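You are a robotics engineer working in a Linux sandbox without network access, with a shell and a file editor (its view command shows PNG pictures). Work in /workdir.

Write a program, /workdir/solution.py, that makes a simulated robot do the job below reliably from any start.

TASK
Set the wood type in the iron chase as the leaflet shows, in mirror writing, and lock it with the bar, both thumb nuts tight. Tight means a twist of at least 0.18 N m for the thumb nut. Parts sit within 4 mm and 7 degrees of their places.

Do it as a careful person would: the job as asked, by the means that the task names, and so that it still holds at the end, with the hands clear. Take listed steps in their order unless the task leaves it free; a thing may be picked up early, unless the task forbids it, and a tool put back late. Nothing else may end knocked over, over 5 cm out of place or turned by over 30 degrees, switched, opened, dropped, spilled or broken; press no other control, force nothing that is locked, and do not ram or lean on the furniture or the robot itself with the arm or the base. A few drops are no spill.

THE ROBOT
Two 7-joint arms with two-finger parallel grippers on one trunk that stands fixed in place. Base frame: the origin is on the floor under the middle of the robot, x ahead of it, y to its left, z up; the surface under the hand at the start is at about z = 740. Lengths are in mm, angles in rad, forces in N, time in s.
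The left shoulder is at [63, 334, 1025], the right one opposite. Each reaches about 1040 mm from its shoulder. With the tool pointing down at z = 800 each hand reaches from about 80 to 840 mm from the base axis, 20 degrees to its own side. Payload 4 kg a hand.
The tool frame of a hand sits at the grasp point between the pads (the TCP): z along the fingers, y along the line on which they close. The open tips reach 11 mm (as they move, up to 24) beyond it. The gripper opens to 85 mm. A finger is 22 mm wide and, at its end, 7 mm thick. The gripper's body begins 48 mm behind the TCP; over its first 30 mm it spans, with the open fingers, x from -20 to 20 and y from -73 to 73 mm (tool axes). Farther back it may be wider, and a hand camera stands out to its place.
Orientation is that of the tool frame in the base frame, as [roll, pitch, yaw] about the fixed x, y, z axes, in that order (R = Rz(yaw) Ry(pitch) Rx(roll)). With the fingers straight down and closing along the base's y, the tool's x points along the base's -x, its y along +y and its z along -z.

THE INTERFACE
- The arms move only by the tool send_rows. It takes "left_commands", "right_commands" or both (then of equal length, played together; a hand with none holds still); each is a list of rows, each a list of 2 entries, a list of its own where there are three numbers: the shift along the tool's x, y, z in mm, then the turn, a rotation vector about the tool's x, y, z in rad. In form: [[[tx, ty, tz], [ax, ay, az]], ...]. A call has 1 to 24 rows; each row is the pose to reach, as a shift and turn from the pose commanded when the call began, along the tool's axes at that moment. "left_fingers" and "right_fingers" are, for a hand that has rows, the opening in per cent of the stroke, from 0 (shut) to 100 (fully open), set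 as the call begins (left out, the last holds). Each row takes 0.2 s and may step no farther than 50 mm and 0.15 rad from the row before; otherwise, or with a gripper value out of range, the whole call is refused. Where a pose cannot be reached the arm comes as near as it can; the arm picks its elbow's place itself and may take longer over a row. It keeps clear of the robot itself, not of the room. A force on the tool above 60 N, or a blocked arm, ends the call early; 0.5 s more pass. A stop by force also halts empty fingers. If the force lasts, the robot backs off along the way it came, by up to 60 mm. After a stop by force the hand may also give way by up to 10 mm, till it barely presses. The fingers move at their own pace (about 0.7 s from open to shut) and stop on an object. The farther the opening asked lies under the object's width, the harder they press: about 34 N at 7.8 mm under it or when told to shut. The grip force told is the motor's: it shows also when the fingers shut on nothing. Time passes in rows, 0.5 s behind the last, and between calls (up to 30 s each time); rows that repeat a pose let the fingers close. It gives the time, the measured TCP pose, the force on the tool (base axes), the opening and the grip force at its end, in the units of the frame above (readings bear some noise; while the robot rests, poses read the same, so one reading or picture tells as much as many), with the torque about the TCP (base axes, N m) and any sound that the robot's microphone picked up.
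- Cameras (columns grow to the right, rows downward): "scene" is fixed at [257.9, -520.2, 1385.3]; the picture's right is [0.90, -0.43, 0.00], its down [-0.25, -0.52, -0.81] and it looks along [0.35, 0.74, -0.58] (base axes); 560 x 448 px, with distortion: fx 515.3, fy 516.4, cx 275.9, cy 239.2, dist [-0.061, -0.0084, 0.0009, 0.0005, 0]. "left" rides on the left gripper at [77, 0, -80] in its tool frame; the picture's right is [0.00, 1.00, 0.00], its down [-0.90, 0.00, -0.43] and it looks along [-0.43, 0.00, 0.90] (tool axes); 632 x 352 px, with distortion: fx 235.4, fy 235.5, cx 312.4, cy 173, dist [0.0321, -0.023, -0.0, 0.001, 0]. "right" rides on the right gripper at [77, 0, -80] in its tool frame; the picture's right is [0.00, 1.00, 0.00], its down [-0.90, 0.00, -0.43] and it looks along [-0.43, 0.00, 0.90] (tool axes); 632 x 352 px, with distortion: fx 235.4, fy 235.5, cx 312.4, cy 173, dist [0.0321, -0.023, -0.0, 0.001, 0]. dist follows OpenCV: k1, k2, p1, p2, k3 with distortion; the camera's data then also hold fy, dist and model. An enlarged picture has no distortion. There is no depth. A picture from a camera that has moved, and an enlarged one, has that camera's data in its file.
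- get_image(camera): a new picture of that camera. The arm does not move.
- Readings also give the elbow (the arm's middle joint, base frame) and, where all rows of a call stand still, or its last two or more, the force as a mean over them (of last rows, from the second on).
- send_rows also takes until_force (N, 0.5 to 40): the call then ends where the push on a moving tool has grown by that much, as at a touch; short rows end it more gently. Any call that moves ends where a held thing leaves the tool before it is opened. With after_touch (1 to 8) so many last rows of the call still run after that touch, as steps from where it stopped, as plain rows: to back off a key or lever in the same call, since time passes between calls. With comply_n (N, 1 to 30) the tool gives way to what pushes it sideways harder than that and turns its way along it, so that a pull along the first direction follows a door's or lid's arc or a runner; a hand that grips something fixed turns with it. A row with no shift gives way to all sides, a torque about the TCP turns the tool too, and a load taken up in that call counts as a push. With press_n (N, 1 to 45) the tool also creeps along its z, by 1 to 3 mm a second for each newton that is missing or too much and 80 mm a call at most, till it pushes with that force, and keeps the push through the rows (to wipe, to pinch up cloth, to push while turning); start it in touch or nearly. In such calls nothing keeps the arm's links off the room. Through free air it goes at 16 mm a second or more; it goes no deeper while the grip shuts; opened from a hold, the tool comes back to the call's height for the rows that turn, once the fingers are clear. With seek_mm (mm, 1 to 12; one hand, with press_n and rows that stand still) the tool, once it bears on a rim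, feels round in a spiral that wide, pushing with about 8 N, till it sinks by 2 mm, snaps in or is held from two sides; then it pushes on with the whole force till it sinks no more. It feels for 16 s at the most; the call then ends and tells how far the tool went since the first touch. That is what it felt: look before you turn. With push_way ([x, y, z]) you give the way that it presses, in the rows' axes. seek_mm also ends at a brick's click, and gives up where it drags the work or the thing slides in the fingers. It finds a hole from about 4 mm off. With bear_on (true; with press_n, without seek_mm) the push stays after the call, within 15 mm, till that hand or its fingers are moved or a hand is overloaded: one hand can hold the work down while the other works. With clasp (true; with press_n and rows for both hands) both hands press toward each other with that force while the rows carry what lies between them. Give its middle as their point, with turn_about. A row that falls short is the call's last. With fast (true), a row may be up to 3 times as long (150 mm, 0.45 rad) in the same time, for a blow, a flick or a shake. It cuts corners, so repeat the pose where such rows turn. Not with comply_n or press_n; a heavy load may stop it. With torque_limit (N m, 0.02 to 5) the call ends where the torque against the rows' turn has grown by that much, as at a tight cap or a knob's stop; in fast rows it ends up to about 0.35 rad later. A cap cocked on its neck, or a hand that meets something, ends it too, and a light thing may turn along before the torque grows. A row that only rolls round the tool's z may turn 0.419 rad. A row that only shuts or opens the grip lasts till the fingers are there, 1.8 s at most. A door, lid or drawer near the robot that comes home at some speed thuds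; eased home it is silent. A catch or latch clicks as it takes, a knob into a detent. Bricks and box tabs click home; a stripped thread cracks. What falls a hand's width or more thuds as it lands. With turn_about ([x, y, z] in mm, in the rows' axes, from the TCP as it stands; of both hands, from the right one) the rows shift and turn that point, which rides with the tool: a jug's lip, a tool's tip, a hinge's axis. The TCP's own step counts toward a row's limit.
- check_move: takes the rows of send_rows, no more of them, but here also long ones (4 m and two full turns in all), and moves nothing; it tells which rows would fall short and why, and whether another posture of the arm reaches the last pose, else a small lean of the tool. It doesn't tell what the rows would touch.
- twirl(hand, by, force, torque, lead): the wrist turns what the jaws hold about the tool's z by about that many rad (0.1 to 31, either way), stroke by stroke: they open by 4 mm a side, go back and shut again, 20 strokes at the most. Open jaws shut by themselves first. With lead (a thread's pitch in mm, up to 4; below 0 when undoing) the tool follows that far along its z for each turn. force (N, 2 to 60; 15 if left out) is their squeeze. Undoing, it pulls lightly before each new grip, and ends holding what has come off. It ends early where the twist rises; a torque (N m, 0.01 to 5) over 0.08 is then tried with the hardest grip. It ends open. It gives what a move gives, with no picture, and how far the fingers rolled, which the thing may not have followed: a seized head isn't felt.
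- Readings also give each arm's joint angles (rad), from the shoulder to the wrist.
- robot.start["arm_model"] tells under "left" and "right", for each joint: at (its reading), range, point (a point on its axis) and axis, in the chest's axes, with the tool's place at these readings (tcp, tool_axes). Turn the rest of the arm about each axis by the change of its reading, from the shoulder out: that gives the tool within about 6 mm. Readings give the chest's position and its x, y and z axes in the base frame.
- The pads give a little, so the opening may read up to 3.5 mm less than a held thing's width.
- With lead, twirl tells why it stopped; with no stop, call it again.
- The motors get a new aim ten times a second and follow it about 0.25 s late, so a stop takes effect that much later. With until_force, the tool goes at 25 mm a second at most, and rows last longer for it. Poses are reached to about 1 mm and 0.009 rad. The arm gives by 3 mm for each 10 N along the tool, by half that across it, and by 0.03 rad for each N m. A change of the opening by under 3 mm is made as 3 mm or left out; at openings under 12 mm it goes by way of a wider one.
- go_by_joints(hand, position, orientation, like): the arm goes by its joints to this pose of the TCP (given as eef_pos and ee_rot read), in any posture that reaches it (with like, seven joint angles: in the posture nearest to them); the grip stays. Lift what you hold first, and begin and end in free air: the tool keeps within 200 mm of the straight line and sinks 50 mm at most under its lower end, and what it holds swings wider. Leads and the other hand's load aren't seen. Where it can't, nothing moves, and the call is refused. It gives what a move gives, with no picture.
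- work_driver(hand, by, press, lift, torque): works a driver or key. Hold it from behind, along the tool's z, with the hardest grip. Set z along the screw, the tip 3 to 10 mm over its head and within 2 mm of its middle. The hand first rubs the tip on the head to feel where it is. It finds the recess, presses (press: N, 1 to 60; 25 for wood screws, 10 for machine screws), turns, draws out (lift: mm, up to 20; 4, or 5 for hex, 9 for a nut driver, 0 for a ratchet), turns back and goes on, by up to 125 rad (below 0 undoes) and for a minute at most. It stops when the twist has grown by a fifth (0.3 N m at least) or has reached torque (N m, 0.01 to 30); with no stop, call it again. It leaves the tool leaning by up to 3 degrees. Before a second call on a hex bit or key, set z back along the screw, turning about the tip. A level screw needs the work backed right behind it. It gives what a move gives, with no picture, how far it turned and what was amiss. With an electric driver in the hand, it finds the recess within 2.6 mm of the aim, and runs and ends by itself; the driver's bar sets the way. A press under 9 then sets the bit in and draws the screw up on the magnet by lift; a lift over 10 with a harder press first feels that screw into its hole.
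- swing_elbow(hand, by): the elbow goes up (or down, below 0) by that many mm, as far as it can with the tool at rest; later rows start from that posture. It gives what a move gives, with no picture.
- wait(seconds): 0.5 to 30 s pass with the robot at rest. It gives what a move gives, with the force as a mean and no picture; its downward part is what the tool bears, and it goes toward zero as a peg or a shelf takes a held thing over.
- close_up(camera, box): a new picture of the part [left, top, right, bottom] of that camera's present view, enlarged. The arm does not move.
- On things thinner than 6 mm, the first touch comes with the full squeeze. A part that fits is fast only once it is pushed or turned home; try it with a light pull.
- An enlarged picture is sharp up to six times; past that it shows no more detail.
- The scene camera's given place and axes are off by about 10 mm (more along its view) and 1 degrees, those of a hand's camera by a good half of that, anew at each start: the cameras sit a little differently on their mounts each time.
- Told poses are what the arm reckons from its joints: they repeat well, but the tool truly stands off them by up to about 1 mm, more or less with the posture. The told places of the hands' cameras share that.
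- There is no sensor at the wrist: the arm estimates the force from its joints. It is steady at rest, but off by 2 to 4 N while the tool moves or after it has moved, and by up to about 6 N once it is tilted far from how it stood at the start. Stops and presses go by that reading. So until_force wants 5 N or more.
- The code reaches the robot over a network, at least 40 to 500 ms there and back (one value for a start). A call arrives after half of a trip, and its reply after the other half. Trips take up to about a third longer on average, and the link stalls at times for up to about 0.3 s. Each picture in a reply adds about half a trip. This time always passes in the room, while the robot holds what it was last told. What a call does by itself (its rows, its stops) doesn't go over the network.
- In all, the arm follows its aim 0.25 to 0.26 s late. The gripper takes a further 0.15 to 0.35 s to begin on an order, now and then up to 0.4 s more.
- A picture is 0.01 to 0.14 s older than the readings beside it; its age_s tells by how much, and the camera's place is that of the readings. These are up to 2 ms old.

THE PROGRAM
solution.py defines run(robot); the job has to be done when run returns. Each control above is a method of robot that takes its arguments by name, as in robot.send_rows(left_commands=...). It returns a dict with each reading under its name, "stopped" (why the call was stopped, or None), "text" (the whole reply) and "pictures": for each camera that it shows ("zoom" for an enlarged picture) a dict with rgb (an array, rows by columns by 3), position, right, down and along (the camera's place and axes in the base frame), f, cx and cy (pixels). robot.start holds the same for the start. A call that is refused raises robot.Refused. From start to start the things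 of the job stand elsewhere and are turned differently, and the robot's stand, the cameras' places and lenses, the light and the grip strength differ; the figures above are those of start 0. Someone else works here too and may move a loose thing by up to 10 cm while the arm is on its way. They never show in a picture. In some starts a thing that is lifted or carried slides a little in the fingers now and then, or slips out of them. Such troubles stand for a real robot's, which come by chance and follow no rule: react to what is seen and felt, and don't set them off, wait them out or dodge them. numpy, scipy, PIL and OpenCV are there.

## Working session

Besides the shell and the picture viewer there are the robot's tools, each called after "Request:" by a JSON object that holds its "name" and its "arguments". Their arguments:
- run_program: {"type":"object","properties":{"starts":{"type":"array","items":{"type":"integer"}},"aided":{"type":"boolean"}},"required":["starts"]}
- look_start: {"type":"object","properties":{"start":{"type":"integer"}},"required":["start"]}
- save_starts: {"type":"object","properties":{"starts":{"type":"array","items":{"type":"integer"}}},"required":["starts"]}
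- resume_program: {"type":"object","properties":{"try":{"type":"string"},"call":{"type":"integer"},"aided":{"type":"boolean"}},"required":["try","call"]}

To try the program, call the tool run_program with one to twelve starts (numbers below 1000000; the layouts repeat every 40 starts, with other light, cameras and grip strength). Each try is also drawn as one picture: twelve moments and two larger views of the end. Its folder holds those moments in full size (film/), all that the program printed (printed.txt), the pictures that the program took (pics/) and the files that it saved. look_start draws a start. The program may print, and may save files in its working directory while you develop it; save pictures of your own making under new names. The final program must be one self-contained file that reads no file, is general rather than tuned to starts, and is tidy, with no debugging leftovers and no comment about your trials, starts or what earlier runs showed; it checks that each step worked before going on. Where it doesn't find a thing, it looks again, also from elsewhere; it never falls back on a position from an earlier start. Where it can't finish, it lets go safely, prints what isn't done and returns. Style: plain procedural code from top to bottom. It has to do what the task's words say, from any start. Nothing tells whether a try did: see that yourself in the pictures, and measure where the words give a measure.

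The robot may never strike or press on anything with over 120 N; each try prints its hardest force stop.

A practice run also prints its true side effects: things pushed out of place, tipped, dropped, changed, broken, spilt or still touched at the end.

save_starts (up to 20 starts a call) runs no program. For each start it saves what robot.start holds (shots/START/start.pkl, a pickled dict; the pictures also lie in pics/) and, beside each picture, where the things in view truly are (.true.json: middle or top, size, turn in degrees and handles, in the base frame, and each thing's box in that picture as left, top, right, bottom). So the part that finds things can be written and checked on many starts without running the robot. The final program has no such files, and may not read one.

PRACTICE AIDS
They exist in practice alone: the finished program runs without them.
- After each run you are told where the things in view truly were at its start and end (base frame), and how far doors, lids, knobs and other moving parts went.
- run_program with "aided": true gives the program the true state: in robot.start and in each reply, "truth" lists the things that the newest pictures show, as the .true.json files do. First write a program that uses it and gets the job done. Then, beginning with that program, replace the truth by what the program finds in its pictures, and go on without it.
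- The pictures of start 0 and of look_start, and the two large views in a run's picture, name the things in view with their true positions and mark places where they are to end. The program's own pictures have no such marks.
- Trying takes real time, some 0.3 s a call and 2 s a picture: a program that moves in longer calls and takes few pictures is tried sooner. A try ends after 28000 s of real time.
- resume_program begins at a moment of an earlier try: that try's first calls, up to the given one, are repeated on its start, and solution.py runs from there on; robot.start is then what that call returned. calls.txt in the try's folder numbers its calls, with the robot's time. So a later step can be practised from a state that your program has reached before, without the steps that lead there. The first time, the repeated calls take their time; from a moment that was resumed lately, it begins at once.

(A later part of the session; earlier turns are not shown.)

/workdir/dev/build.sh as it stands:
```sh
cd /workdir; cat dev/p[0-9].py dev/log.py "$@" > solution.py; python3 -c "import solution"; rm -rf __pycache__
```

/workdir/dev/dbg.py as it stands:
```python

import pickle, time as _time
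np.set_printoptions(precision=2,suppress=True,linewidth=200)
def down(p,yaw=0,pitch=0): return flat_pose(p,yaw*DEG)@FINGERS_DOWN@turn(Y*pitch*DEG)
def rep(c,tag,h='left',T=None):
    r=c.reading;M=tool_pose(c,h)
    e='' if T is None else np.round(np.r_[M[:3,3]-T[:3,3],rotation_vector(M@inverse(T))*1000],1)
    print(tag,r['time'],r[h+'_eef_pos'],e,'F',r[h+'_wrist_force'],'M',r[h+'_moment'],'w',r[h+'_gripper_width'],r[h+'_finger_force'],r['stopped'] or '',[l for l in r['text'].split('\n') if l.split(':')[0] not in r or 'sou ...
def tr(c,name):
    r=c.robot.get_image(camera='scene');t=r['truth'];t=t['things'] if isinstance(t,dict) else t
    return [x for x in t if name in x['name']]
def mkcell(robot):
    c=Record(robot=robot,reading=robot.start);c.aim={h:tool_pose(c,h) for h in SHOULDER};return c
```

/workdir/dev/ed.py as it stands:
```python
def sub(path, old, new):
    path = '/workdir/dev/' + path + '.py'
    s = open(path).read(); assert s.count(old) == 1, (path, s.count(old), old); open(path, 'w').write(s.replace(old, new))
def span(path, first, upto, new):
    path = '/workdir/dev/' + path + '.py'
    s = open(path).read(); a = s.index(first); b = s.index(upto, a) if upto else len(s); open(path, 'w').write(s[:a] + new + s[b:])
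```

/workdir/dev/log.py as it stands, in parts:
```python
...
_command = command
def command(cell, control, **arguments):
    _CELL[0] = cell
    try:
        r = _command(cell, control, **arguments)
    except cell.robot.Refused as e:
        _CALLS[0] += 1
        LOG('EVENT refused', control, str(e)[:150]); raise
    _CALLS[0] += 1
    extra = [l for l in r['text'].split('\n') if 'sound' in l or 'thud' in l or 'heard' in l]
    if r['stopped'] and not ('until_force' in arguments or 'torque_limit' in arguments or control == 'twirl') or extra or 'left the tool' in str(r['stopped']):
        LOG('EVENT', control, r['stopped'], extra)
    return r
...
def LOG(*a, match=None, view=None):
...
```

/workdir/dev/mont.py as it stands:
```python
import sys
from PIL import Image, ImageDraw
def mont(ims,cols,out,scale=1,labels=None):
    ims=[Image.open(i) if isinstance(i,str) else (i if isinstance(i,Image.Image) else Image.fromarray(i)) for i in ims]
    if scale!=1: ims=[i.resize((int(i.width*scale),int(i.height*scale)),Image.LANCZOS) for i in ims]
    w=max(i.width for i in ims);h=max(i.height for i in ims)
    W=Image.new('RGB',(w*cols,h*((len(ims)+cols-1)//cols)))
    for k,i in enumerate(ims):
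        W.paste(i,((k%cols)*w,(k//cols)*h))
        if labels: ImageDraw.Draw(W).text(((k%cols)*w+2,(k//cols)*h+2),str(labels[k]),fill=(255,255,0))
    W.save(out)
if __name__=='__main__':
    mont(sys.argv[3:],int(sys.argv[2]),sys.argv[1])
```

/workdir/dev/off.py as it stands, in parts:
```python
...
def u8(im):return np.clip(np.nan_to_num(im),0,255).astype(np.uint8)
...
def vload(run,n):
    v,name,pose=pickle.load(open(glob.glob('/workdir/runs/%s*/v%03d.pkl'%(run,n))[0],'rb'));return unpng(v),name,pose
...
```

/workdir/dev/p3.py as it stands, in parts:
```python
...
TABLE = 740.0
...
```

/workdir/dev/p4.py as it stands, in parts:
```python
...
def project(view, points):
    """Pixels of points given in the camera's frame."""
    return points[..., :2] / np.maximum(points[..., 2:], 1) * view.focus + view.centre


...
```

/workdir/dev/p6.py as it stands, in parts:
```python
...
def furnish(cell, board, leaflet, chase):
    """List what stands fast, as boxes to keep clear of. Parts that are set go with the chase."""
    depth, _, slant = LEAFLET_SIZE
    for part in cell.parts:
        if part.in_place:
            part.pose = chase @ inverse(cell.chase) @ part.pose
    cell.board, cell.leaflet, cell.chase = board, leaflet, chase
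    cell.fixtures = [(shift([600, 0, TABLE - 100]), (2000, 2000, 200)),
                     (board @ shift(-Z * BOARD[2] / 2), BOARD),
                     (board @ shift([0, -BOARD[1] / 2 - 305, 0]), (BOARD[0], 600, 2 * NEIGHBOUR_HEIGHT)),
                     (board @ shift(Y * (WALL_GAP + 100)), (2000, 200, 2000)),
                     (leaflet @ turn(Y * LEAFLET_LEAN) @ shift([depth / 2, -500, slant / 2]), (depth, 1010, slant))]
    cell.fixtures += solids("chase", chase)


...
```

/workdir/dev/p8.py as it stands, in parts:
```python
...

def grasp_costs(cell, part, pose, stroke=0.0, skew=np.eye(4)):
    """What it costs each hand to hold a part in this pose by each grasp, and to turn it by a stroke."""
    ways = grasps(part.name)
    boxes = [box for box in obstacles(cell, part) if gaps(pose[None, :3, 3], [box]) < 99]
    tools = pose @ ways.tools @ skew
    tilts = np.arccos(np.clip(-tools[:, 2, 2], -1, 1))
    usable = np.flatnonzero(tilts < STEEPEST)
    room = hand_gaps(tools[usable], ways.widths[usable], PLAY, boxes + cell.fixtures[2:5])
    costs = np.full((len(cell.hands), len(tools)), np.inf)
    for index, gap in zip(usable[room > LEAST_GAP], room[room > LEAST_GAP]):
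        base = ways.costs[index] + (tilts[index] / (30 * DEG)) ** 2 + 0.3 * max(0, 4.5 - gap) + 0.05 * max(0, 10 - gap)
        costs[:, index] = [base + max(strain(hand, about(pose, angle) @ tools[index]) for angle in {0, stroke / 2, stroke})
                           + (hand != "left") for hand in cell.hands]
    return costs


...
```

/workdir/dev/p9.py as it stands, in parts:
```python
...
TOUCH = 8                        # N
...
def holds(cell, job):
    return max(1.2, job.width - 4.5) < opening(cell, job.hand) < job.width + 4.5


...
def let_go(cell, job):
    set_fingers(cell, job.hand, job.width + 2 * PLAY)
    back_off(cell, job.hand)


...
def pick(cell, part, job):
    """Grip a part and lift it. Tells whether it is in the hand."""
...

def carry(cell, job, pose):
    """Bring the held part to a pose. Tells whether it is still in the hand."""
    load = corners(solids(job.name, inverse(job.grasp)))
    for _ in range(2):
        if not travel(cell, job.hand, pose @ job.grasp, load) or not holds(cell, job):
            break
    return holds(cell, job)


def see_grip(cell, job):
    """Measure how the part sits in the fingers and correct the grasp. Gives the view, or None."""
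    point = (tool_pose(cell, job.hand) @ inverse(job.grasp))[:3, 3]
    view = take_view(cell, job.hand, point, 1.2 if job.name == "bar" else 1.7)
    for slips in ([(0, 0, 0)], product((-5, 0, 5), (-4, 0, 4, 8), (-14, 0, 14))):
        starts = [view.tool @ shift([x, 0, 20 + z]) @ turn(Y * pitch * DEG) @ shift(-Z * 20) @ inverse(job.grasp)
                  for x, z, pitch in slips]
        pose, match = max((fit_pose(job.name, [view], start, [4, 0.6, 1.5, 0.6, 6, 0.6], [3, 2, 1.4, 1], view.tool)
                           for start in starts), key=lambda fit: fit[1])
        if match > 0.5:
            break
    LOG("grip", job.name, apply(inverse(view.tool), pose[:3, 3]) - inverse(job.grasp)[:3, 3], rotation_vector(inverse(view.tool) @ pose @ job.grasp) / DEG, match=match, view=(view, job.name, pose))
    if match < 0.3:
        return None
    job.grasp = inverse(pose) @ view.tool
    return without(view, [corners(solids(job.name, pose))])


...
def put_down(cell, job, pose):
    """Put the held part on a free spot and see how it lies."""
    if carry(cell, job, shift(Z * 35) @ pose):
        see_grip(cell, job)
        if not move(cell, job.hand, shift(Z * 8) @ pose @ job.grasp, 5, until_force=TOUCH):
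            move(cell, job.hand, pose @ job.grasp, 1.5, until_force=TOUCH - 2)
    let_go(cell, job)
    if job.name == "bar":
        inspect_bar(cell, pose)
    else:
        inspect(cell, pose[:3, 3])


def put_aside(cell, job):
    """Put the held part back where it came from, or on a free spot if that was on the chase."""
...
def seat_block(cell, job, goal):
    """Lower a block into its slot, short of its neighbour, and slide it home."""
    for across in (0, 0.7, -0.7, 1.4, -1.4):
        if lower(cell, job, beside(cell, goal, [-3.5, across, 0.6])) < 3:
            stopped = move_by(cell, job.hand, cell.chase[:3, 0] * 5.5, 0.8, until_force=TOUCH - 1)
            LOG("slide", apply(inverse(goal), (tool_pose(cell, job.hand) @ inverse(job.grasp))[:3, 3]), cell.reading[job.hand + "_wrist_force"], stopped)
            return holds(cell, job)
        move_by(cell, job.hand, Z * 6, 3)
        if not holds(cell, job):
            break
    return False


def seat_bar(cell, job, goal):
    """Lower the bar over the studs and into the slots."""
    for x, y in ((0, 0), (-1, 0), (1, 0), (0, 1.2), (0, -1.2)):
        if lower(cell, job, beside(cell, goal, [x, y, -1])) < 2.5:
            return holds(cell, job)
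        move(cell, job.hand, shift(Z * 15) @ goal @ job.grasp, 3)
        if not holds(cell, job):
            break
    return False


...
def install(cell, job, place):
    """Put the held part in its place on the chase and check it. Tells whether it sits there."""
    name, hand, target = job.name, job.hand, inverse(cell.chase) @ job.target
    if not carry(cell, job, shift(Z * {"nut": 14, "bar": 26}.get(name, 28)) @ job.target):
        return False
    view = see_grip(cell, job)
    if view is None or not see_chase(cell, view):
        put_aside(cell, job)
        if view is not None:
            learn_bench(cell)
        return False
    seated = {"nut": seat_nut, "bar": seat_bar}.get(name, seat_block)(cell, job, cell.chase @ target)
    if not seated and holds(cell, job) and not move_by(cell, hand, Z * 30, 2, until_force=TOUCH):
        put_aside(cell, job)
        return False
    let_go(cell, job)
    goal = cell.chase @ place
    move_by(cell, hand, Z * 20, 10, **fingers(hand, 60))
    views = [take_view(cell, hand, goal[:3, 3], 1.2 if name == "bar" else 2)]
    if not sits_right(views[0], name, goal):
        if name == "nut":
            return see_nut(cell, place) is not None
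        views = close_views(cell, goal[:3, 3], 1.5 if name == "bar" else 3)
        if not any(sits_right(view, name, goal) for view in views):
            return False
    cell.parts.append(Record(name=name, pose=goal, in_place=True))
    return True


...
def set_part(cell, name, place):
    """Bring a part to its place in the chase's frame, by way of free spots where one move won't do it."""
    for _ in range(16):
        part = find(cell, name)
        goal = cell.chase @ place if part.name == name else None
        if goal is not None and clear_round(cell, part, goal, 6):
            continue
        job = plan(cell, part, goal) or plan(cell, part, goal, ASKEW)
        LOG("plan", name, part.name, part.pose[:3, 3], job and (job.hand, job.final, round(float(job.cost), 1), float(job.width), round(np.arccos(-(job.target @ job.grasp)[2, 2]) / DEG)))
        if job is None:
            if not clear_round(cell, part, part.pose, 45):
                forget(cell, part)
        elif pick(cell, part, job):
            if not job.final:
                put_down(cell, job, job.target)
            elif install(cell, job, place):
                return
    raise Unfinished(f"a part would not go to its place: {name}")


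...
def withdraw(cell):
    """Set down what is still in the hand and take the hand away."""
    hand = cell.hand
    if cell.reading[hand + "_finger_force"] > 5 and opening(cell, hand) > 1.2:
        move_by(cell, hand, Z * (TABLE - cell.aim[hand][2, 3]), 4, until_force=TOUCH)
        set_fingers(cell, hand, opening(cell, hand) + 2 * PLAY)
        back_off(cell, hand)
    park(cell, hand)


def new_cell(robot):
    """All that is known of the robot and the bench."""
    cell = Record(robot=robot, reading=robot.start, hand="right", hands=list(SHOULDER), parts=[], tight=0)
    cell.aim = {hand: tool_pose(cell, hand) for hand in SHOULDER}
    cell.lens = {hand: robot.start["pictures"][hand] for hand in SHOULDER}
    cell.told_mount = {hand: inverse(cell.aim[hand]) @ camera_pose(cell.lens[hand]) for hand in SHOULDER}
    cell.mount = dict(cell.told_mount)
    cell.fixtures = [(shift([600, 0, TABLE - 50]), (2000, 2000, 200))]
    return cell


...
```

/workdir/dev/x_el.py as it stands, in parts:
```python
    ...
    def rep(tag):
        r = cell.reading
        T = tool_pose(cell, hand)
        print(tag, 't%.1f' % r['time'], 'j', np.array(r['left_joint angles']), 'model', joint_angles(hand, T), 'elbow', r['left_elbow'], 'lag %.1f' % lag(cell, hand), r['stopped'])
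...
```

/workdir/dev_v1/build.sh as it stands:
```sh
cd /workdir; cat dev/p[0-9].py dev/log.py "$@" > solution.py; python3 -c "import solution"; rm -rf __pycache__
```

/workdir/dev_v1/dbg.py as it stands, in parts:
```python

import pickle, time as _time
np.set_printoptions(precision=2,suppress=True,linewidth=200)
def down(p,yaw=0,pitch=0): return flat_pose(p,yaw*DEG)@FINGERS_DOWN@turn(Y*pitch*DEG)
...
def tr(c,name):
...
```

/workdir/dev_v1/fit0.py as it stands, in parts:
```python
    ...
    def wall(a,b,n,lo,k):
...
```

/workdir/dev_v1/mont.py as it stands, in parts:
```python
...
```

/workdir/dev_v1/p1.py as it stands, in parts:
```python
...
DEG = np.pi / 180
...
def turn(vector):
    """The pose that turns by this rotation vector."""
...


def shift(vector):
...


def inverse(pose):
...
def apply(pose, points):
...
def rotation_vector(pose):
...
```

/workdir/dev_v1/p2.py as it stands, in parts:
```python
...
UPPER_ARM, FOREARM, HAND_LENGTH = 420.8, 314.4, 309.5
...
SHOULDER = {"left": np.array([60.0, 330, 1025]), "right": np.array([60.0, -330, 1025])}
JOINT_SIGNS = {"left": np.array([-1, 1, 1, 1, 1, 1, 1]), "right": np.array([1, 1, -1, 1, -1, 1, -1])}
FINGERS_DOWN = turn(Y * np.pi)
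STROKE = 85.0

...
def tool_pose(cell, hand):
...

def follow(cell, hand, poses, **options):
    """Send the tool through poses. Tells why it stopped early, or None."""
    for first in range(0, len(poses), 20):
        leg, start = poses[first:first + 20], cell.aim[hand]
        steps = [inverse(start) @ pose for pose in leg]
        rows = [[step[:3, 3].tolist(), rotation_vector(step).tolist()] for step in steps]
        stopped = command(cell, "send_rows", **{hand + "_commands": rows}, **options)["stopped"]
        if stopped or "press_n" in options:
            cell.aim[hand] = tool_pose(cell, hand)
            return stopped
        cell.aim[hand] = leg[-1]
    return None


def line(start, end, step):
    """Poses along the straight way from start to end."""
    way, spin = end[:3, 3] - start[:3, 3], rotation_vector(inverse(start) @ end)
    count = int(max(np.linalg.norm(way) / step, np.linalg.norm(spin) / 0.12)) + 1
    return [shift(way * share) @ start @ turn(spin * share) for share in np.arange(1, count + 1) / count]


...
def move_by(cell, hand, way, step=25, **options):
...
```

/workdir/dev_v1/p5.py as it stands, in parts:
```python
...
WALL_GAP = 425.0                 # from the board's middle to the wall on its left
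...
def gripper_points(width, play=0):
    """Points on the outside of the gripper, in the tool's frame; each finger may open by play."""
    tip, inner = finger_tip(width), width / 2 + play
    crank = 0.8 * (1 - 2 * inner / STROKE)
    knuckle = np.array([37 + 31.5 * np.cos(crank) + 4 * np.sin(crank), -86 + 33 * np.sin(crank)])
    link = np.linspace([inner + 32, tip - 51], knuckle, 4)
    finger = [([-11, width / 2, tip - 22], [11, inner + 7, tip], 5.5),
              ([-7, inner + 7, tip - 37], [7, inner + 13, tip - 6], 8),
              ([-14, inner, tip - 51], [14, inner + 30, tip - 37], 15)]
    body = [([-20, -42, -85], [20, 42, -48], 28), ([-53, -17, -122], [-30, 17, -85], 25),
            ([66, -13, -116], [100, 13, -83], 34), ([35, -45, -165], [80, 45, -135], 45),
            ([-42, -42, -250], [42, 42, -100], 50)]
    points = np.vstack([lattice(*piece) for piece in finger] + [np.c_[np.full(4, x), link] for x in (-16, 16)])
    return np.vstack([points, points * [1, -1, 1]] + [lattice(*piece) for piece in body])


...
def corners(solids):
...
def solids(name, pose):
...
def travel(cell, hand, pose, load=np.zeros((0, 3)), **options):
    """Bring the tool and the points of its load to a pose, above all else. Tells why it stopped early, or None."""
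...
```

```bash
cd /workdir && cat dev/ed.py && cat > /tmp/e.py <<'EOF'
import sys; sys.path.insert(0,'/workdir/dev')
from ed import *
sub('p2','''FINGERS_DOWN = turn(Y * np.pi)
''','''JOINT_AXES, LINKS = np.array([Z, Y, Z, Y, Z, Y, Z]), (0, 0, UPPER_ARM, 0, FOREARM, 0, HAND_LENGTH)
ELBOW_ROOM = 65.0                # from the elbow's middle to the wall
FINGERS_DOWN = turn(Y * np.pi)
''')
sub('p2','''def command(cell, control''','''def joint_frames(hand, joints):
    frames = [shift(SHOULDER[hand])]
    for angle, axis, length in zip(JOINT_SIGNS[hand] * joints, JOINT_AXES, LINKS):
        frames.append(frames[-1] @ turn(axis * angle) @ shift(Z * length))
    return np.array(frames)


def elbow_path(hand, joints, poses):
    """Where the elbow will be as the tool goes through poses: the arm moves its joints as little as it can."""
    frames, path = joint_frames(hand, joints), []
    for pose in poses:
        tool, axes = frames[-1] @ turn(Z * np.pi), np.einsum("nij,nj->ni", frames[:-1, :3, :3], JOINT_AXES)
        jacobian = np.c_[np.cross(axes, tool[:3, 3] - frames[:-1, :3, 3]), axes].T
        step = np.r_[pose[:3, 3] - tool[:3, 3], rotation_vector(pose @ inverse(tool))]
        joints = joints + JOINT_SIGNS[hand] * (np.linalg.pinv(jacobian) @ step)
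        frames = joint_frames(hand, joints)
        path.append(frames[3, :3, 3])
    return np.array(path)


def command(cell, control''')
span('p2','def follow(','def line(','''def clear_of_wall(cell, hand, poses):
    """Those first poses in which the elbow stays off the wall. An elbow that hangs toward it is raised."""
    for _ in range(3):
        joints, elbow = cell.reading[hand + "_joint angles"], cell.reading[hand + "_elbow"]
        near = elbow_path(hand, joints, poses)[:, 1] > max(cell.wall - ELBOW_ROOM, elbow[1] + 10)
        if not near.any() or joints[2] > -0.15:
            break
        command(cell, "swing_elbow", hand=hand, by=200)
    return poses[:max(1, near.argmax())] if near.any() else poses


def follow(cell, hand, poses, **options):
    """Send the tool through poses. Tells why it stopped early, or None."""
    while poses:
        leg = clear_of_wall(cell, hand, poses[:24])
        steps = [inverse(cell.aim[hand]) @ pose for pose in leg]
        rows = [[step[:3, 3].tolist(), rotation_vector(step).tolist()] for step in steps]
        stopped = command(cell, "send_rows", **{hand + "_commands": rows}, **options)["stopped"]
        if stopped:
            cell.aim[hand] = tool_pose(cell, hand)
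            return stopped
        cell.aim[hand], poses = leg[-1], poses[len(leg):]
    return None


''')
sub('p5','''([-42, -42, -250], [42, 42, -100], 50)]''','''([-42, -42, -250], [42, 42, -100], 50), ([-48, -48, -355], [48, 48, -265], 96)]''')
sub('p5','Points on the outside of the gripper, in the','Points on the outside of the gripper and wrist, in the')
sub('p6','''    cell.board, cell.leaflet, cell.chase = board, leaflet, chase
''','''    cell.board, cell.leaflet, cell.chase, cell.wall = board, leaflet, chase, board[1, 3] + WALL_GAP
''')
sub('p8','''    costs = np.full((len(cell.hands), len(tools)), np.inf)
''','''    costs = np.full((len(cell.hands), len(tools)), np.inf)
    costs_in_all = ways.costs + (tilts / (30 * DEG)) ** 2 + sum(0.7 * close_to(tools, tool) for tool in cell.setbacks)
''')
sub('p8','''        base = ways.costs[index] + (tilts[index] / (30 * DEG)) ** 2 + 0.3 * max(0, 4.5 - gap) + 0.05 * max(0, 10 - gap)
''','''        base = costs_in_all[index] + 0.3 * max(0, 4.5 - gap) + 0.05 * max(0, 10 - gap)
''')
sub('p8','costs_in_all = ','own = ');sub('p8','costs_in_all[index]','own[index]')
sub('p8','''def grasp_costs(''','''def close_to(poses, pose):
    differences = inverse(pose) @ poses
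    return (np.linalg.norm(differences[:, :3, 3], axis=1) < 12) & (Rotation.from_matrix(differences[:, :3, :3]).magnitude() < 0.27)


def grasp_costs(''')
span('p9','def carry(','def see_grip(','''def carry(cell, job, pose):
    """Bring the held part to a pose. Tells whether it got there in the hand."""
    load = corners(solids(job.name, inverse(job.grasp)))
    for _ in range(2):
        stopped = travel(cell, job.hand, pose @ job.grasp, load)
        if not stopped or not holds(cell, job):
            return holds(cell, job)
    return False


def touch_down(cell, hand):
    """Lower what is held just where it is."""
    move_by(cell, hand, Z * (TABLE - cell.aim[hand][2, 3]), 4, until_force=TOUCH)


''')
sub('p9','''until_force=TOUCH - 2)
    let_go(cell, job)
''','''until_force=TOUCH - 2)
    elif holds(cell, job):
        touch_down(cell, job.hand)
        pose = cell.aim[job.hand] @ inverse(job.grasp)
    let_go(cell, job)
''')
sub('p9','''.get(name, 28)) @ job.target):
        return False
''','''.get(name, 28)) @ job.target):
        if holds(cell, job):
            put_aside(cell, job)
        return False
''')
sub('p9','[x, y, -1])) < 2.5:','[x, y, -1])) < 5.5:')
sub('p9','[-3.5, across, 0.6])) < 3:','[-3.5, across, 0.6])) < 4:')
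sub('p9','''        elif pick(cell, part, job):
            if not job.final:
                put_down(cell, job, job.target)
            elif install(cell, job, place):
                return
''','''        elif not pick(cell, part, job):
            cell.setbacks.append(job.source @ job.grasp)
        elif not job.final:
            put_down(cell, job, job.target)
        elif install(cell, job, place):
            return
        else:
            cell.setbacks.append(job.target @ job.grasp)
''')
sub('p9','''        move_by(cell, hand, Z * (TABLE - cell.aim[hand][2, 3]), 4, until_force=TOUCH)
        set_fingers''','''        touch_down(cell, hand)
        set_fingers''')
sub('p9','''hands=list(SHOULDER), parts=[], tight=0)
''','''hands=list(SHOULDER), parts=[], tight=0)
    cell.setbacks = []           # tool poses at which a grasp has failed
    cell.wall = SHOULDER["left"][1] + 150      # till the bench has been seen
''')
EOF
python3 /tmp/e.py; cat >> dev/log.py <<'EOF'
_command2 = command
_TRACE = open('trace.txt', 'w') if 'runs' in _os.getcwd() else None
def command(cell, control, **arguments):
    r = _command2(cell, control, **arguments)
    if _TRACE:
        h = cell.hand
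        print(_CALLS[0], control, '%.1f' % r['time'], h, r[h + '_eef_pos'], r[h + '_ee_rot'], r[h + '_joint angles'], r[h + '_elbow'], r[h + '_wrist_force'], r[h + '_gripper_width'], file=_TRACE, flush=True)
    if control == 'swing_elbow' or r['left_elbow'][1] > cell.wall - 55: LOG('elbow', control, r['left_elbow'], r['left_joint angles'][2])
    return r
EOF
grep -h " lower " runs/02[23]_start*/log.txt | awk '{gsub(/[\[\]]/,""); print int($5*2)/2}' | sort -n | uniq -c; sh dev/build.sh
```

```text
def sub(path, old, new):
    path = '/workdir/dev/' + path + '.py'
    s = open(path).read(); assert s.count(old) == 1, (path, s.count(old), old); open(path, 'w').write(s.replace(old, new))
def span(path, first, upto, new):
    path = '/workdir/dev/' + path + '.py'
    s = open(path).read(); a = s.index(first); b = s.index(upto, a) if upto else len(s); open(path, 'w').write(s[:a] + new + s[b:])
     16 -0.5
     80 0
      9 0.5
      7 1
     10 1.5
      5 2
     10 2.5
      6 3
      4 3.5
      3 25
      1 25.5
      3 26
      1 27
      1 30
      1 30.5
      2 31
      1 31.5
      2 32.5
      1 33.5
      2 34
      1 36
      1 37
      1 37.5
      1 39
      4 39.5
      2 40
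      1 41
      2 41.5
      2 42
      1 42.5
      2 43
      1 45
      3 45.5
      3 46
      2 47
      1 47.5
      1 49
      1 50
      1 50.5
      1 51
      1 51.5
      1 52
      1 52.5
      1 53
      1 53.5
      2 54
      1 54.5
      1 55
      1 55.5
      1 56
      2 56.5
      2 57
      3 57.5
      3 58.5
      1 59
      1 59.5
      3 60
      1 60.5
      2 62
      1 62.5
      1 63
      5 63.5
      3 64
      5 64.5
      1 65
      1 65.5
      2 66
      2 66.5
      4 67
      1 67.5
      3 68
      3 68.5
      3 69
      2 69.5
      1 70.5
      2 71
      1 72
      1 72.5
      1 73
      1 73.5
      1 74
      2 74.5
      1 75
      2 75.5
      1 76
      1 77
      1 77.5
      1 78
      1 78.5
      1 79
      1 79.5
      1 80.5
      1 81
      1 82.5
      1 83
      1 85
      1 86.5
      1 87.5
      1 88.5
      1 90
```

```bash
cd /workdir && cat > /tmp/e.py <<'EOF'
import sys; sys.path.insert(0,'/workdir/dev')
from ed import *
span('p8','def close_to(','def grasp_costs(','''def close_to(poses, pose):
    turned_alike = (poses[:, :3, :3] * pose[:3, :3]).sum(axis=(1, 2)) > 1 + 2 * np.cos(16 * DEG)
    return turned_alike & (np.linalg.norm(poses[:, :3, 3] - pose[:3, 3], axis=1) < 12)


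''')
EOF
python3 /tmp/e.py; sh dev/build.sh; cat > dev/rep.sh <<'EOF'
# usage: rep.sh RUN
for r in /workdir/runs/$1_start*; do echo "== $(basename $r): $(tail -1 $r/printed.txt | cut -c1-150) | t=$(tail -1 $r/log.txt | cut -d' ' -f1) plans=$(grep -c ' plan ' $r/log.txt) surveys=$(grep -c surveying $r/log.txt) swings=$(grep -c 'elbow swing' $r/log.txt) maxelbow=$(grep ' left ' $r/trace.txt | sed 's/.*\] \[\([^]]*\)\] \[[^]]*\] [0-9.]*$/\1/' | cut -d, -f2 | sort -n | tail -1)"; grep -E "EVENT|touched|missed|clear " $r/log.txt | cut -c1-130 | head -${2:-5}; done
EOF
```

```text
(no output)
```

Request:
{"name": "run_program", "arguments": {"starts": [8,9,0,3,7,11,13,16]}}

```text
start 8: the program ran to its end; ended at 1363 s after 666 calls; force stops 0; side effects: none; picture: runs/026_start8/film.png
truly, at the start (base frame, mm): iron chase middle [635.0, 60.0, 763.0], turned -90.0 degrees; letter t block middle [632.0, -70.0, 761.0], turned -75.0 degrees; letter h block middle [432.0, -82.0, 752.0], turned -148.0 degrees; letter a block middle [417.0, 288.0, 752.0], turned 154.0 degrees; letter n block middle [675.0, -134.0, 761.0], turned -107.0 degrees; letter k block middle [777.0, 344.0, 752.0], turned -76.0 degrees; red leaf block middle [743.0, 293.0, 757.0], turned -133.0 degrees; letter y block middle [447.0, 57.0, 751.0], turned 114.0 degrees; letter o block middle [731.0, -62.0, 761.0], turned 32.0 degrees; letter u block middle [793.0, 26.0, 752.0], turned 1.0 degrees; green leaf block middle [802.0, -37.0, 753.0], turned -109.0 degrees; locking bar middle [636.0, 288.0, 760.0], turned -38.0 degrees; thumb nut middle [766.0, 203.0, 757.0], turned 178.0 degrees; thumb nut middle [518.0, -105.0, 757.0], turned 176.0 degrees; yellow leaf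 blotter middle [527.0, -263.0, 763.0], turned -90.0 degrees; press lid middle [625.0, -263.0, 767.0], turned -90.0 degrees
truly, at the end (base frame, mm): iron chase middle [634.0, 59.0, 763.0], turned -90.0 degrees; letter t block middle [658.0, 2.0, 769.0], turned -90.0 degrees; letter h block middle [658.0, 23.0, 769.0], turned -90.0 degrees; letter a block middle [658.0, 46.0, 769.0], turned -90.0 degrees; letter n block middle [658.0, 69.0, 769.0], turned 90.0 degrees; letter k block middle [658.0, 92.0, 769.0], turned -90.0 degrees; red leaf block middle [611.0, 3.0, 769.0], turned -90.0 degrees; letter y block middle [610.0, 26.0, 769.0], turned -90.0 degrees; letter o block middle [610.0, 47.0, 769.0], turned -90.0 degrees; letter u block middle [610.0, 68.0, 769.0], turned -90.0 degrees; green leaf block middle [610.0, 90.0, 769.0], turned -90.0 degrees; locking bar middle [633.0, 115.0, 772.0], turned 90.0 degrees; thumb nut middle [702.0, 115.0, 780.0], turned 67.0 degrees; thumb nut middle [566.0, 115.0, 780.0], turned 95.0 degrees; wing nut middle [530.0, -392.0, 758.0], turned 0.0 degrees; yellow leaf blotter middle [527.0, -263.0, 763.0], turned -90.0 degrees
The type is set and locked, both thumb nuts tight.

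start 9: the program ran to its end; ended at 1225 s after 637 calls; force stops 0; side effects: none; picture: runs/026_start9/film.png
truly, at the start (base frame, mm): iron chase middle [635.0, 60.0, 763.0], turned -90.0 degrees; letter t block middle [623.0, 221.0, 761.0], turned -41.0 degrees; letter h block middle [437.0, -141.0, 752.0], turned -110.0 degrees; letter a block middle [789.0, 241.0, 756.0], turned 87.0 degrees; letter n block middle [751.0, -51.0, 761.0], turned -63.0 degrees; letter k block middle [759.0, 39.0, 761.0], turned 128.0 degrees; red leaf block middle [747.0, 112.0, 761.0], turned 84.0 degrees; letter y block middle [589.0, -137.0, 761.0], turned 129.0 degrees; letter o block middle [649.0, -72.0, 761.0], turned 33.0 degrees; letter u block middle [574.0, 351.0, 752.0], turned 152.0 degrees; green leaf block middle [803.0, 153.0, 752.0], turned 35.0 degrees; locking bar middle [455.0, -32.0, 760.0], turned -54.0 degrees; thumb nut middle [635.0, 346.0, 748.0], turned 131.0 degrees; thumb nut middle [422.0, 156.0, 748.0], turned 35.0 degrees; steel washer middle [530.0, -501.0, 760.0], turned -90.0 degrees; steel washer middle [530.0, -449.0, 760.0], turned -90.0 degrees
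truly, at the end (base frame, mm): iron chase middle [635.0, 59.0, 763.0], turned -90.0 degrees; letter t block middle [659.0, 1.0, 769.0], turned -90.0 degrees; letter h block middle [659.0, 22.0, 769.0], turned 90.0 degrees; letter a block middle [659.0, 45.0, 769.0], turned -90.0 degrees; letter n block middle [659.0, 68.0, 769.0], turned -90.0 degrees; letter k block middle [659.0, 91.0, 769.0], turned -90.0 degrees; red leaf block middle [611.0, 2.0, 769.0], turned -90.0 degrees; letter y block middle [611.0, 25.0, 769.0], turned -90.0 degrees; letter o block middle [611.0, 46.0, 769.0], turned -90.0 degrees; letter u block middle [611.0, 67.0, 769.0], turned -90.0 degrees; green leaf block middle [610.0, 89.0, 769.0], turned -90.0 degrees; locking bar middle [634.0, 115.0, 772.0], turned -90.0 degrees; thumb nut middle [567.0, 114.0, 780.0], turned 11.0 degrees; thumb nut middle [703.0, 114.0, 780.0], turned -4.0 degrees; wing nut middle [530.0, -392.0, 758.0], turned 0.0 degrees; yellow leaf blotter middle [527.0, -263.0, 763.0], turned -90.0 degrees
The type is set and locked, both thumb nuts tight.

start 0: the program ran to its end; ended at 1120 s after 600 calls; force stops 0; side effects: none; picture: runs/026_start0/film.png
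truly, at the start (base frame, mm): iron chase middle [633.0, 72.0, 763.0], turned -90.0 degrees; letter t block middle [430.0, 111.0, 752.0], turned 60.0 degrees; letter h block middle [591.0, -75.0, 761.0], turned -85.0 degrees; letter a block middle [522.0, 356.0, 752.0], turned 87.0 degrees; letter n block middle [588.0, 191.0, 761.0], turned 111.0 degrees; letter k block middle [742.0, 109.0, 761.0], turned -8.0 degrees; red leaf block middle [490.0, 223.0, 761.0], turned 112.0 degrees; letter y block middle [477.0, -70.0, 761.0], turned 42.0 degrees; letter o block middle [594.0, 250.0, 761.0], turned -170.0 degrees; letter u block middle [676.0, 373.0, 752.0], turned 27.0 degrees; green leaf block middle [409.0, 43.0, 752.0], turned -41.0 degrees; locking bar middle [505.0, 73.0, 763.0], turned 0.0 degrees; thumb nut middle [763.0, 50.0, 757.0], turned -36.0 degrees; thumb nut middle [635.0, -89.0, 757.0], turned -97.0 degrees; blue project board middle [623.0, 72.0, 744.0], turned -90.0 degrees; yellow leaf blotter middle [527.0, -263.0, 763.0], turned -90.0 degrees
truly, at the end (base frame, mm): iron chase middle [632.0, 74.0, 763.0], turned -90.0 degrees; letter t block middle [655.0, 16.0, 769.0], turned -90.0 degrees; letter h block middle [656.0, 37.0, 769.0], turned -90.0 degrees; letter a block middle [656.0, 60.0, 769.0], turned -90.0 degrees; letter n block middle [656.0, 83.0, 769.0], turned 90.0 degrees; letter k block middle [656.0, 105.0, 769.0], turned -90.0 degrees; red leaf block middle [608.0, 17.0, 769.0], turned -90.0 degrees; letter y block middle [608.0, 40.0, 769.0], turned -90.0 degrees; letter o block middle [608.0, 61.0, 769.0], turned 90.0 degrees; letter u block middle [608.0, 82.0, 769.0], turned -91.0 degrees; green leaf block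 middle [608.0, 104.0, 769.0], turned -91.0 degrees; locking bar middle [633.0, 130.0, 772.0], turned -90.0 degrees; thumb nut middle [700.0, 129.0, 780.0], turned -128.0 degrees; thumb nut middle [564.0, 129.0, 780.0], turned -93.0 degrees; wing nut middle [530.0, -392.0, 758.0], turned 0.0 degrees; yellow leaf blotter middle [527.0, -263.0, 763.0], turned -90.0 degrees
The type is set and locked, both thumb nuts tight.

start 3: the program ran to its end; ended at 1101 s after 596 calls; force stops 0; side effects: none; picture: runs/026_start3/film.png
truly, at the start (base frame, mm): iron chase middle [635.0, 60.0, 763.0], turned -90.0 degrees; letter t block middle [459.0, 106.0, 752.0], turned 26.0 degrees; letter h block middle [431.0, -95.0, 752.0], turned 165.0 degrees; letter a block middle [676.0, 297.0, 756.0], turned -139.0 degrees; letter n block middle [770.0, 92.0, 761.0], turned 146.0 degrees; letter k block middle [571.0, 319.0, 752.0], turned -180.0 degrees; red leaf block middle [671.0, -59.0, 761.0], turned -10.0 degrees; letter y block middle [793.0, -17.0, 752.0], turned -83.0 degrees; letter o block middle [742.0, 242.0, 761.0], turned -47.0 degrees; letter u block middle [501.0, 322.0, 752.0], turned -107.0 degrees; green leaf block middle [761.0, 29.0, 761.0], turned -159.0 degrees; locking bar middle [433.0, 159.0, 754.0], turned 89.0 degrees; thumb nut middle [495.0, -92.0, 757.0], turned 13.0 degrees; thumb nut middle [405.0, 71.0, 748.0], turned 116.0 degrees; yellow leaf blotter middle [527.0, -263.0, 763.0], turned -90.0 degrees; press lid middle [625.0, -263.0, 767.0], turned -90.0 degrees
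truly, at the end (base frame, mm): iron chase middle [635.0, 61.0, 763.0], turned -90.0 degrees; letter t block middle [659.0, 3.0, 769.0], turned -90.0 degrees; letter h block middle [659.0, 24.0, 769.0], turned 90.0 degrees; letter a block middle [659.0, 47.0, 769.0], turned -90.0 degrees; letter n block middle [658.0, 70.0, 769.0], turned -90.0 degrees; letter k block middle [659.0, 93.0, 769.0], turned -91.0 degrees; red leaf block middle [610.0, 5.0, 769.0], turned -90.0 degrees; letter y block middle [611.0, 28.0, 769.0], turned -90.0 degrees; letter o block middle [610.0, 49.0, 769.0], turned 90.0 degrees; letter u block middle [611.0, 69.0, 769.0], turned -90.0 degrees; green leaf block middle [611.0, 92.0, 769.0], turned -90.0 degrees; locking bar middle [636.0, 117.0, 772.0], turned -90.0 degrees; thumb nut middle [703.0, 116.0, 780.0], turned 98.0 degrees; thumb nut middle [567.0, 117.0, 780.0], turned 51.0 degrees; wing nut middle [530.0, -392.0, 758.0], turned 0.0 degrees; yellow leaf blotter middle [527.0, -263.0, 763.0], turned -90.0 degrees
The type is set and locked, both thumb nuts tight.

start 7: the program ran to its end; ended at 1224 s after 590 calls; force stops 0; side effects: none; picture: runs/026_start7/film.png
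truly, at the start (base frame, mm): iron chase middle [635.0, 60.0, 763.0], turned -90.0 degrees; letter t block middle [516.0, 269.0, 761.0], turned -12.0 degrees; letter h block middle [416.0, 88.0, 752.0], turned 146.0 degrees; letter a block middle [443.0, -56.0, 752.0], turned -37.0 degrees; letter n block middle [493.0, -62.0, 761.0], turned 117.0 degrees; letter k block middle [736.0, 196.0, 761.0], turned -23.0 degrees; red leaf block middle [619.0, 318.0, 752.0], turned 117.0 degrees; letter y block middle [785.0, -49.0, 757.0], turned 62.0 degrees; letter o block middle [585.0, 228.0, 761.0], turned -59.0 degrees; letter u block middle [434.0, 222.0, 752.0], turned -40.0 degrees; green leaf block middle [768.0, 84.0, 761.0], turned -69.0 degrees; locking bar middle [507.0, 60.0, 763.0], turned 0.0 degrees; thumb nut middle [405.0, 143.0, 748.0], turned -98.0 degrees; thumb nut middle [355.0, -22.0, 748.0], turned -159.0 degrees; yellow leaf blotter middle [527.0, -263.0, 763.0], turned -90.0 degrees; press lid middle [625.0, -263.0, 767.0], turned -90.0 degrees
truly, at the end (base frame, mm): iron chase middle [636.0, 59.0, 763.0], turned -90.0 degrees; letter t block middle [660.0, 1.0, 769.0], turned -90.0 degrees; letter h block middle [660.0, 22.0, 769.0], turned 90.0 degrees; letter a block middle [660.0, 45.0, 769.0], turned -90.0 degrees; letter n block middle [660.0, 69.0, 769.0], turned 90.0 degrees; letter k block middle [660.0, 91.0, 769.0], turned -90.0 degrees; red leaf block middle [612.0, 3.0, 769.0], turned -90.0 degrees; letter y block middle [612.0, 26.0, 769.0], turned -90.0 degrees; letter o block middle [612.0, 47.0, 769.0], turned 90.0 degrees; letter u block middle [612.0, 67.0, 769.0], turned -90.0 degrees; green leaf block middle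 [612.0, 89.0, 769.0], turned -90.0 degrees; locking bar middle [636.0, 114.0, 772.0], turned -90.0 degrees; thumb nut middle [568.0, 115.0, 780.0], turned -133.0 degrees; thumb nut middle [704.0, 115.0, 780.0], turned 153.0 degrees; wing nut middle [530.0, -392.0, 758.0], turned 0.0 degrees; yellow leaf blotter middle [527.0, -263.0, 763.0], turned -90.0 degrees
The type is set and locked, both thumb nuts tight.

start 11: the program ran to its end; ended at 1263 s after 631 calls; force stops 0; side effects: none; picture: runs/026_start11/film.png
truly, at the start (base frame, mm): iron chase middle [689.0, 63.0, 763.0], turned 14.0 degrees; letter t block middle [553.0, 343.0, 752.0], turned -124.0 degrees; letter h block middle [571.0, -109.0, 761.0], turned -104.0 degrees; letter a block middle [703.0, 329.0, 752.0], turned 123.0 degrees; letter n block middle [689.0, -107.0, 761.0], turned -94.0 degrees; letter k block middle [391.0, 228.0, 752.0], turned 71.0 degrees; red leaf block middle [769.0, 206.0, 761.0], turned -145.0 degrees; letter y block middle [489.0, -105.0, 761.0], turned 88.0 degrees; letter o block middle [551.0, 83.0, 761.0], turned 78.0 degrees; letter u block middle [663.0, 237.0, 761.0], turned -69.0 degrees; green leaf block middle [414.0, 24.0, 752.0], turned -138.0 degrees; locking bar middle [507.0, 60.0, 763.0], turned 0.0 degrees; thumb nut middle [508.0, 259.0, 757.0], turned 66.0 degrees; thumb nut middle [413.0, 146.0, 748.0], turned -174.0 degrees; blue project board middle [625.0, 60.0, 744.0], turned -90.0 degrees; yellow leaf blotter middle [527.0, -263.0, 763.0], turned -90.0 degrees
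truly, at the end (base frame, mm): iron chase middle [689.0, 63.0, 763.0], turned 13.0 degrees; letter t block middle [740.0, 100.0, 769.0], turned 13.0 degrees; letter h block middle [720.0, 95.0, 769.0], turned 13.0 degrees; letter a block middle [697.0, 90.0, 769.0], turned 13.0 degrees; letter n block middle [675.0, 84.0, 769.0], turned 13.0 degrees; letter k block middle [653.0, 79.0, 769.0], turned 13.0 degrees; red leaf block middle [750.0, 53.0, 769.0], turned 13.0 degrees; letter y block middle [728.0, 47.0, 769.0], turned 14.0 degrees; letter o block middle [707.0, 42.0, 769.0], turned -166.0 degrees; letter u block middle [687.0, 38.0, 769.0], turned 14.0 degrees; green leaf block middle [665.0, 33.0, 769.0], turned 14.0 degrees; locking bar middle [636.0, 50.0, 772.0], turned 13.0 degrees; thumb nut middle [651.0, -16.0, 780.0], turned -112.0 degrees; thumb nut middle [620.0, 116.0, 780.0], turned 49.0 degrees; wing nut middle [530.0, -392.0, 758.0], turned 0.0 degrees; yellow leaf blotter middle [527.0, -263.0, 763.0], turned -90.0 degrees
The type is set and locked, both thumb nuts tight.

start 13: the program ran to its end; ended at 1223 s after 692 calls; force stops 0; side effects: none; picture: runs/026_start13/film.png
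truly, at the start (base frame, mm): iron chase middle [676.0, 65.0, 763.0], turned -176.0 degrees; letter t block middle [524.0, 306.0, 752.0], turned 100.0 degrees; letter h block middle [702.0, -123.0, 761.0], turned 155.0 degrees; letter a block middle [542.0, -95.0, 761.0], turned -52.0 degrees; letter n block middle [791.0, -64.0, 752.0], turned -18.0 degrees; letter k block middle [457.0, -69.0, 752.0], turned 36.0 degrees; red leaf block middle [573.0, 357.0, 752.0], turned -163.0 degrees; letter y block middle [635.0, -59.0, 761.0], turned 124.0 degrees; letter o block middle [610.0, -129.0, 761.0], turned -106.0 degrees; letter u block middle [419.0, 47.0, 752.0], turned -170.0 degrees; green leaf block middle [417.0, 96.0, 752.0], turned 45.0 degrees; locking bar middle [437.0, 260.0, 754.0], turned -153.0 degrees; thumb nut middle [700.0, 342.0, 748.0], turned -57.0 degrees; thumb nut middle [397.0, -47.0, 748.0], turned 37.0 degrees; steel washer middle [530.0, -501.0, 760.0], turned -90.0 degrees; felt pad middle [527.0, -687.0, 764.0], turned -90.0 degrees
truly, at the end (base frame, mm): iron chase middle [675.0, 64.0, 763.0], turned -176.0 degrees; letter t block middle [619.0, 36.0, 769.0], turned -176.0 degrees; letter h block middle [640.0, 37.0, 769.0], turned -176.0 degrees; letter a block middle [663.0, 39.0, 769.0], turned -176.0 degrees; letter n block middle [686.0, 40.0, 769.0], turned 4.0 degrees; letter k block middle [709.0, 42.0, 769.0], turned -176.0 degrees; red leaf block middle [618.0, 84.0, 769.0], turned -176.0 degrees; letter y block middle [640.0, 85.0, 769.0], turned -176.0 degrees; letter o block middle [662.0, 87.0, 769.0], turned -176.0 degrees; letter u block middle [682.0, 88.0, 769.0], turned -176.0 degrees; green leaf block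 middle [704.0, 90.0, 769.0], turned -176.0 degrees; locking bar middle [730.0, 67.0, 772.0], turned -176.0 degrees; thumb nut middle [735.0, -1.0, 780.0], turned -174.0 degrees; thumb nut middle [727.0, 135.0, 780.0], turned -162.0 degrees; wing nut middle [530.0, -392.0, 758.0], turned 0.0 degrees; yellow leaf blotter middle [527.0, -263.0, 763.0], turned -90.0 degrees
The type is set and locked, both thumb nuts tight.

start 16: the program ran to its end; ended at 1245 s after 623 calls; force stops 0; side effects: none; picture: runs/026_start16/film.png
truly, at the start (base frame, mm): iron chase middle [635.0, 60.0, 763.0], turned -90.0 degrees; letter t block middle [600.0, 213.0, 761.0], turned -142.0 degrees; letter h block middle [509.0, -87.0, 761.0], turned 3.0 degrees; letter a block middle [445.0, 232.0, 753.0], turned 89.0 degrees; letter n block middle [519.0, 70.0, 761.0], turned 170.0 degrees; letter k block middle [749.0, 24.0, 761.0], turned 28.0 degrees; red leaf block middle [506.0, 163.0, 761.0], turned 92.0 degrees; letter y block middle [793.0, 17.0, 752.0], turned -176.0 degrees; letter o block middle [760.0, -27.0, 761.0], turned 121.0 degrees; letter u block middle [751.0, 186.0, 761.0], turned 18.0 degrees; green leaf block middle [593.0, -64.0, 761.0], turned -171.0 degrees; locking bar middle [378.0, 74.0, 754.0], turned 173.0 degrees; thumb nut middle [582.0, 351.0, 748.0], turned 145.0 degrees; thumb nut middle [707.0, 183.0, 757.0], turned 37.0 degrees; yellow leaf blotter middle [527.0, -263.0, 763.0], turned -90.0 degrees; press lid middle [625.0, -263.0, 767.0], turned -90.0 degrees
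truly, at the end (base frame, mm): iron chase middle [634.0, 58.0, 763.0], turned -90.0 degrees; letter t block middle [659.0, -1.0, 769.0], turned -90.0 degrees; letter h block middle [658.0, 21.0, 769.0], turned 90.0 degrees; letter a block middle [658.0, 44.0, 769.0], turned -90.0 degrees; letter n block middle [658.0, 67.0, 769.0], turned 89.0 degrees; letter k block middle [659.0, 90.0, 769.0], turned -91.0 degrees; red leaf block middle [611.0, 1.0, 769.0], turned -90.0 degrees; letter y block middle [611.0, 24.0, 769.0], turned -90.0 degrees; letter o block middle [611.0, 45.0, 769.0], turned -90.0 degrees; letter u block middle [610.0, 66.0, 769.0], turned -90.0 degrees; green leaf block middle [610.0, 88.0, 769.0], turned -90.0 degrees; locking bar middle [634.0, 113.0, 772.0], turned 90.0 degrees; thumb nut middle [566.0, 113.0, 780.0], turned -35.0 degrees; thumb nut middle [702.0, 113.0, 780.0], turned 53.0 degrees; wing nut middle [530.0, -392.0, 758.0], turned 0.0 degrees; yellow leaf blotter middle [527.0, -263.0, 763.0], turned -90.0 degrees
The type is set and locked, both thumb nuts tight.
```

```bash
cd /workdir; sh dev/rep.sh 026; grep -E "twirl" runs/026_start13/log.txt | cut -c1-170
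```

```text
== 026_start0: The type is set and locked, both thumb nuts tight. | t=1113 plans=14 surveys=2 swings=0 maxelbow= 366.0
== 026_start11: The type is set and locked, both thumb nuts tight. | t=1258 plans=14 surveys=1 swings=0 maxelbow= 358.9
== 026_start13: The type is set and locked, both thumb nuts tight. | t=1216 plans=16 surveys=2 swings=0 maxelbow= 410.0
599 EVENT refused go_by_joints it found no way there; nothing moved  
662 EVENT refused go_by_joints it found no way there; nothing moved  
== 026_start16: The type is set and locked, both thumb nuts tight. | t=1238 plans=14 surveys=1 swings=0 maxelbow= 382.0
== 026_start3: The type is set and locked, both thumb nuts tight. | t=1094 plans=14 surveys=1 swings=0 maxelbow= 411.8
== 026_start7: The type is set and locked, both thumb nuts tight. | t=1217 plans=14 surveys=1 swings=0 maxelbow= 390.2
== 026_start8: The type is set and locked, both thumb nuts tight. | t=1355 plans=16 surveys=1 swings=1 maxelbow= 422.1
== 026_start9: The type is set and locked, both thumb nuts tight. | t=1218 plans=16 surveys=2 swings=2 maxelbow= 416.9
949 twirl None ['fingers rolled: 0.349']  
972 twirl the twist at the wrist rose to the torque asked for ['fingers rolled: 0.017']  
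990 twirl the twist at the wrist rose to the torque asked for ['fingers rolled: 0.017']  
1154 twirl None ['fingers rolled: 0.349']  
1180 twirl the twist at the wrist rose to the torque asked for ['fingers rolled: 0.017']  
1198 twirl the twist at the wrist rose to the torque asked for ['fingers rolled: 0.017']  
```

View /workdir/runs/026_start11/film.png

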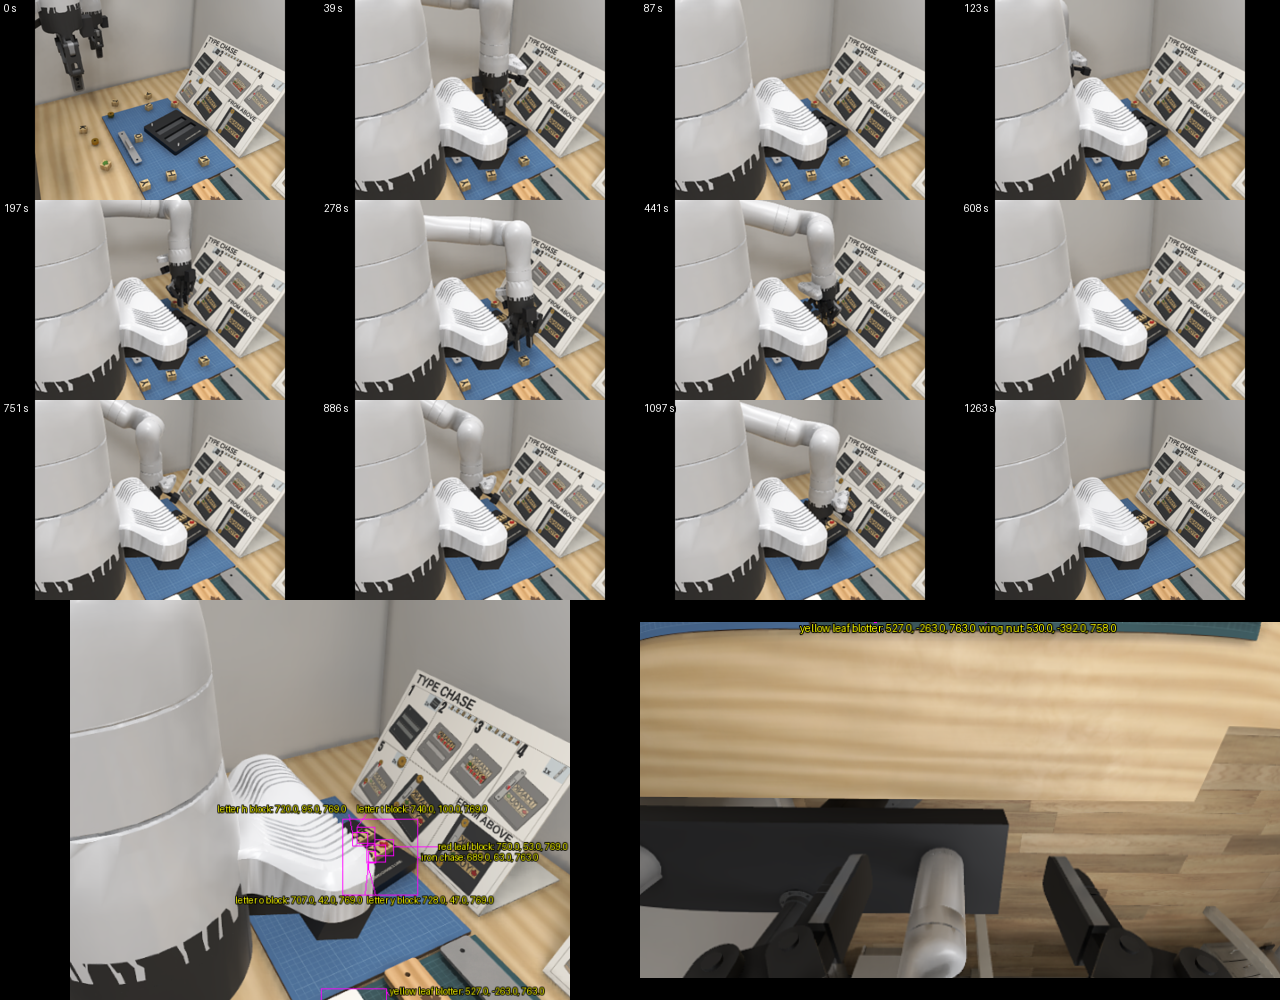

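```bash
cd /workdir && export OMP_NUM_THREADS=1 && python3 - <<'EOF'
exec(open('dev/off.py').read())
import re
ims=[]
for run in ['026_start0','026_start3','026_start7','026_start9','026_start16','026_start8']:
    for l in open(f'runs/{run}/log.txt'):
        m=re.match(r'\d+ grip ([HNO]) .*#(\d+)',l)
        if m:
            v,name,pose=vload(run,int(m.group(2)))
            c=project(v,apply(inverse(v.camera),pose[:3,3])).astype(int)
            im=u8(v.image)[max(0,c[1]-85):c[1]+85,max(0,c[0]-85):c[0]+85]
            ims.append(cv2.resize(im,(200,200)))
ims=ims[:18]
while len(ims)<18: ims.append(np.zeros((200,200,3),np.uint8))
Image.fromarray(np.vstack([np.hstack(ims[i::3]) for i in range(3)])).save('/tmp/hno.png')
EOF
ls *.png dev/*.png 2>/dev/null | head -20; ls runs | head -8
```

```text
002_start1
004_start0
005_start0
006_start0
007_start0
008_start0
009_start0
010_start0
```

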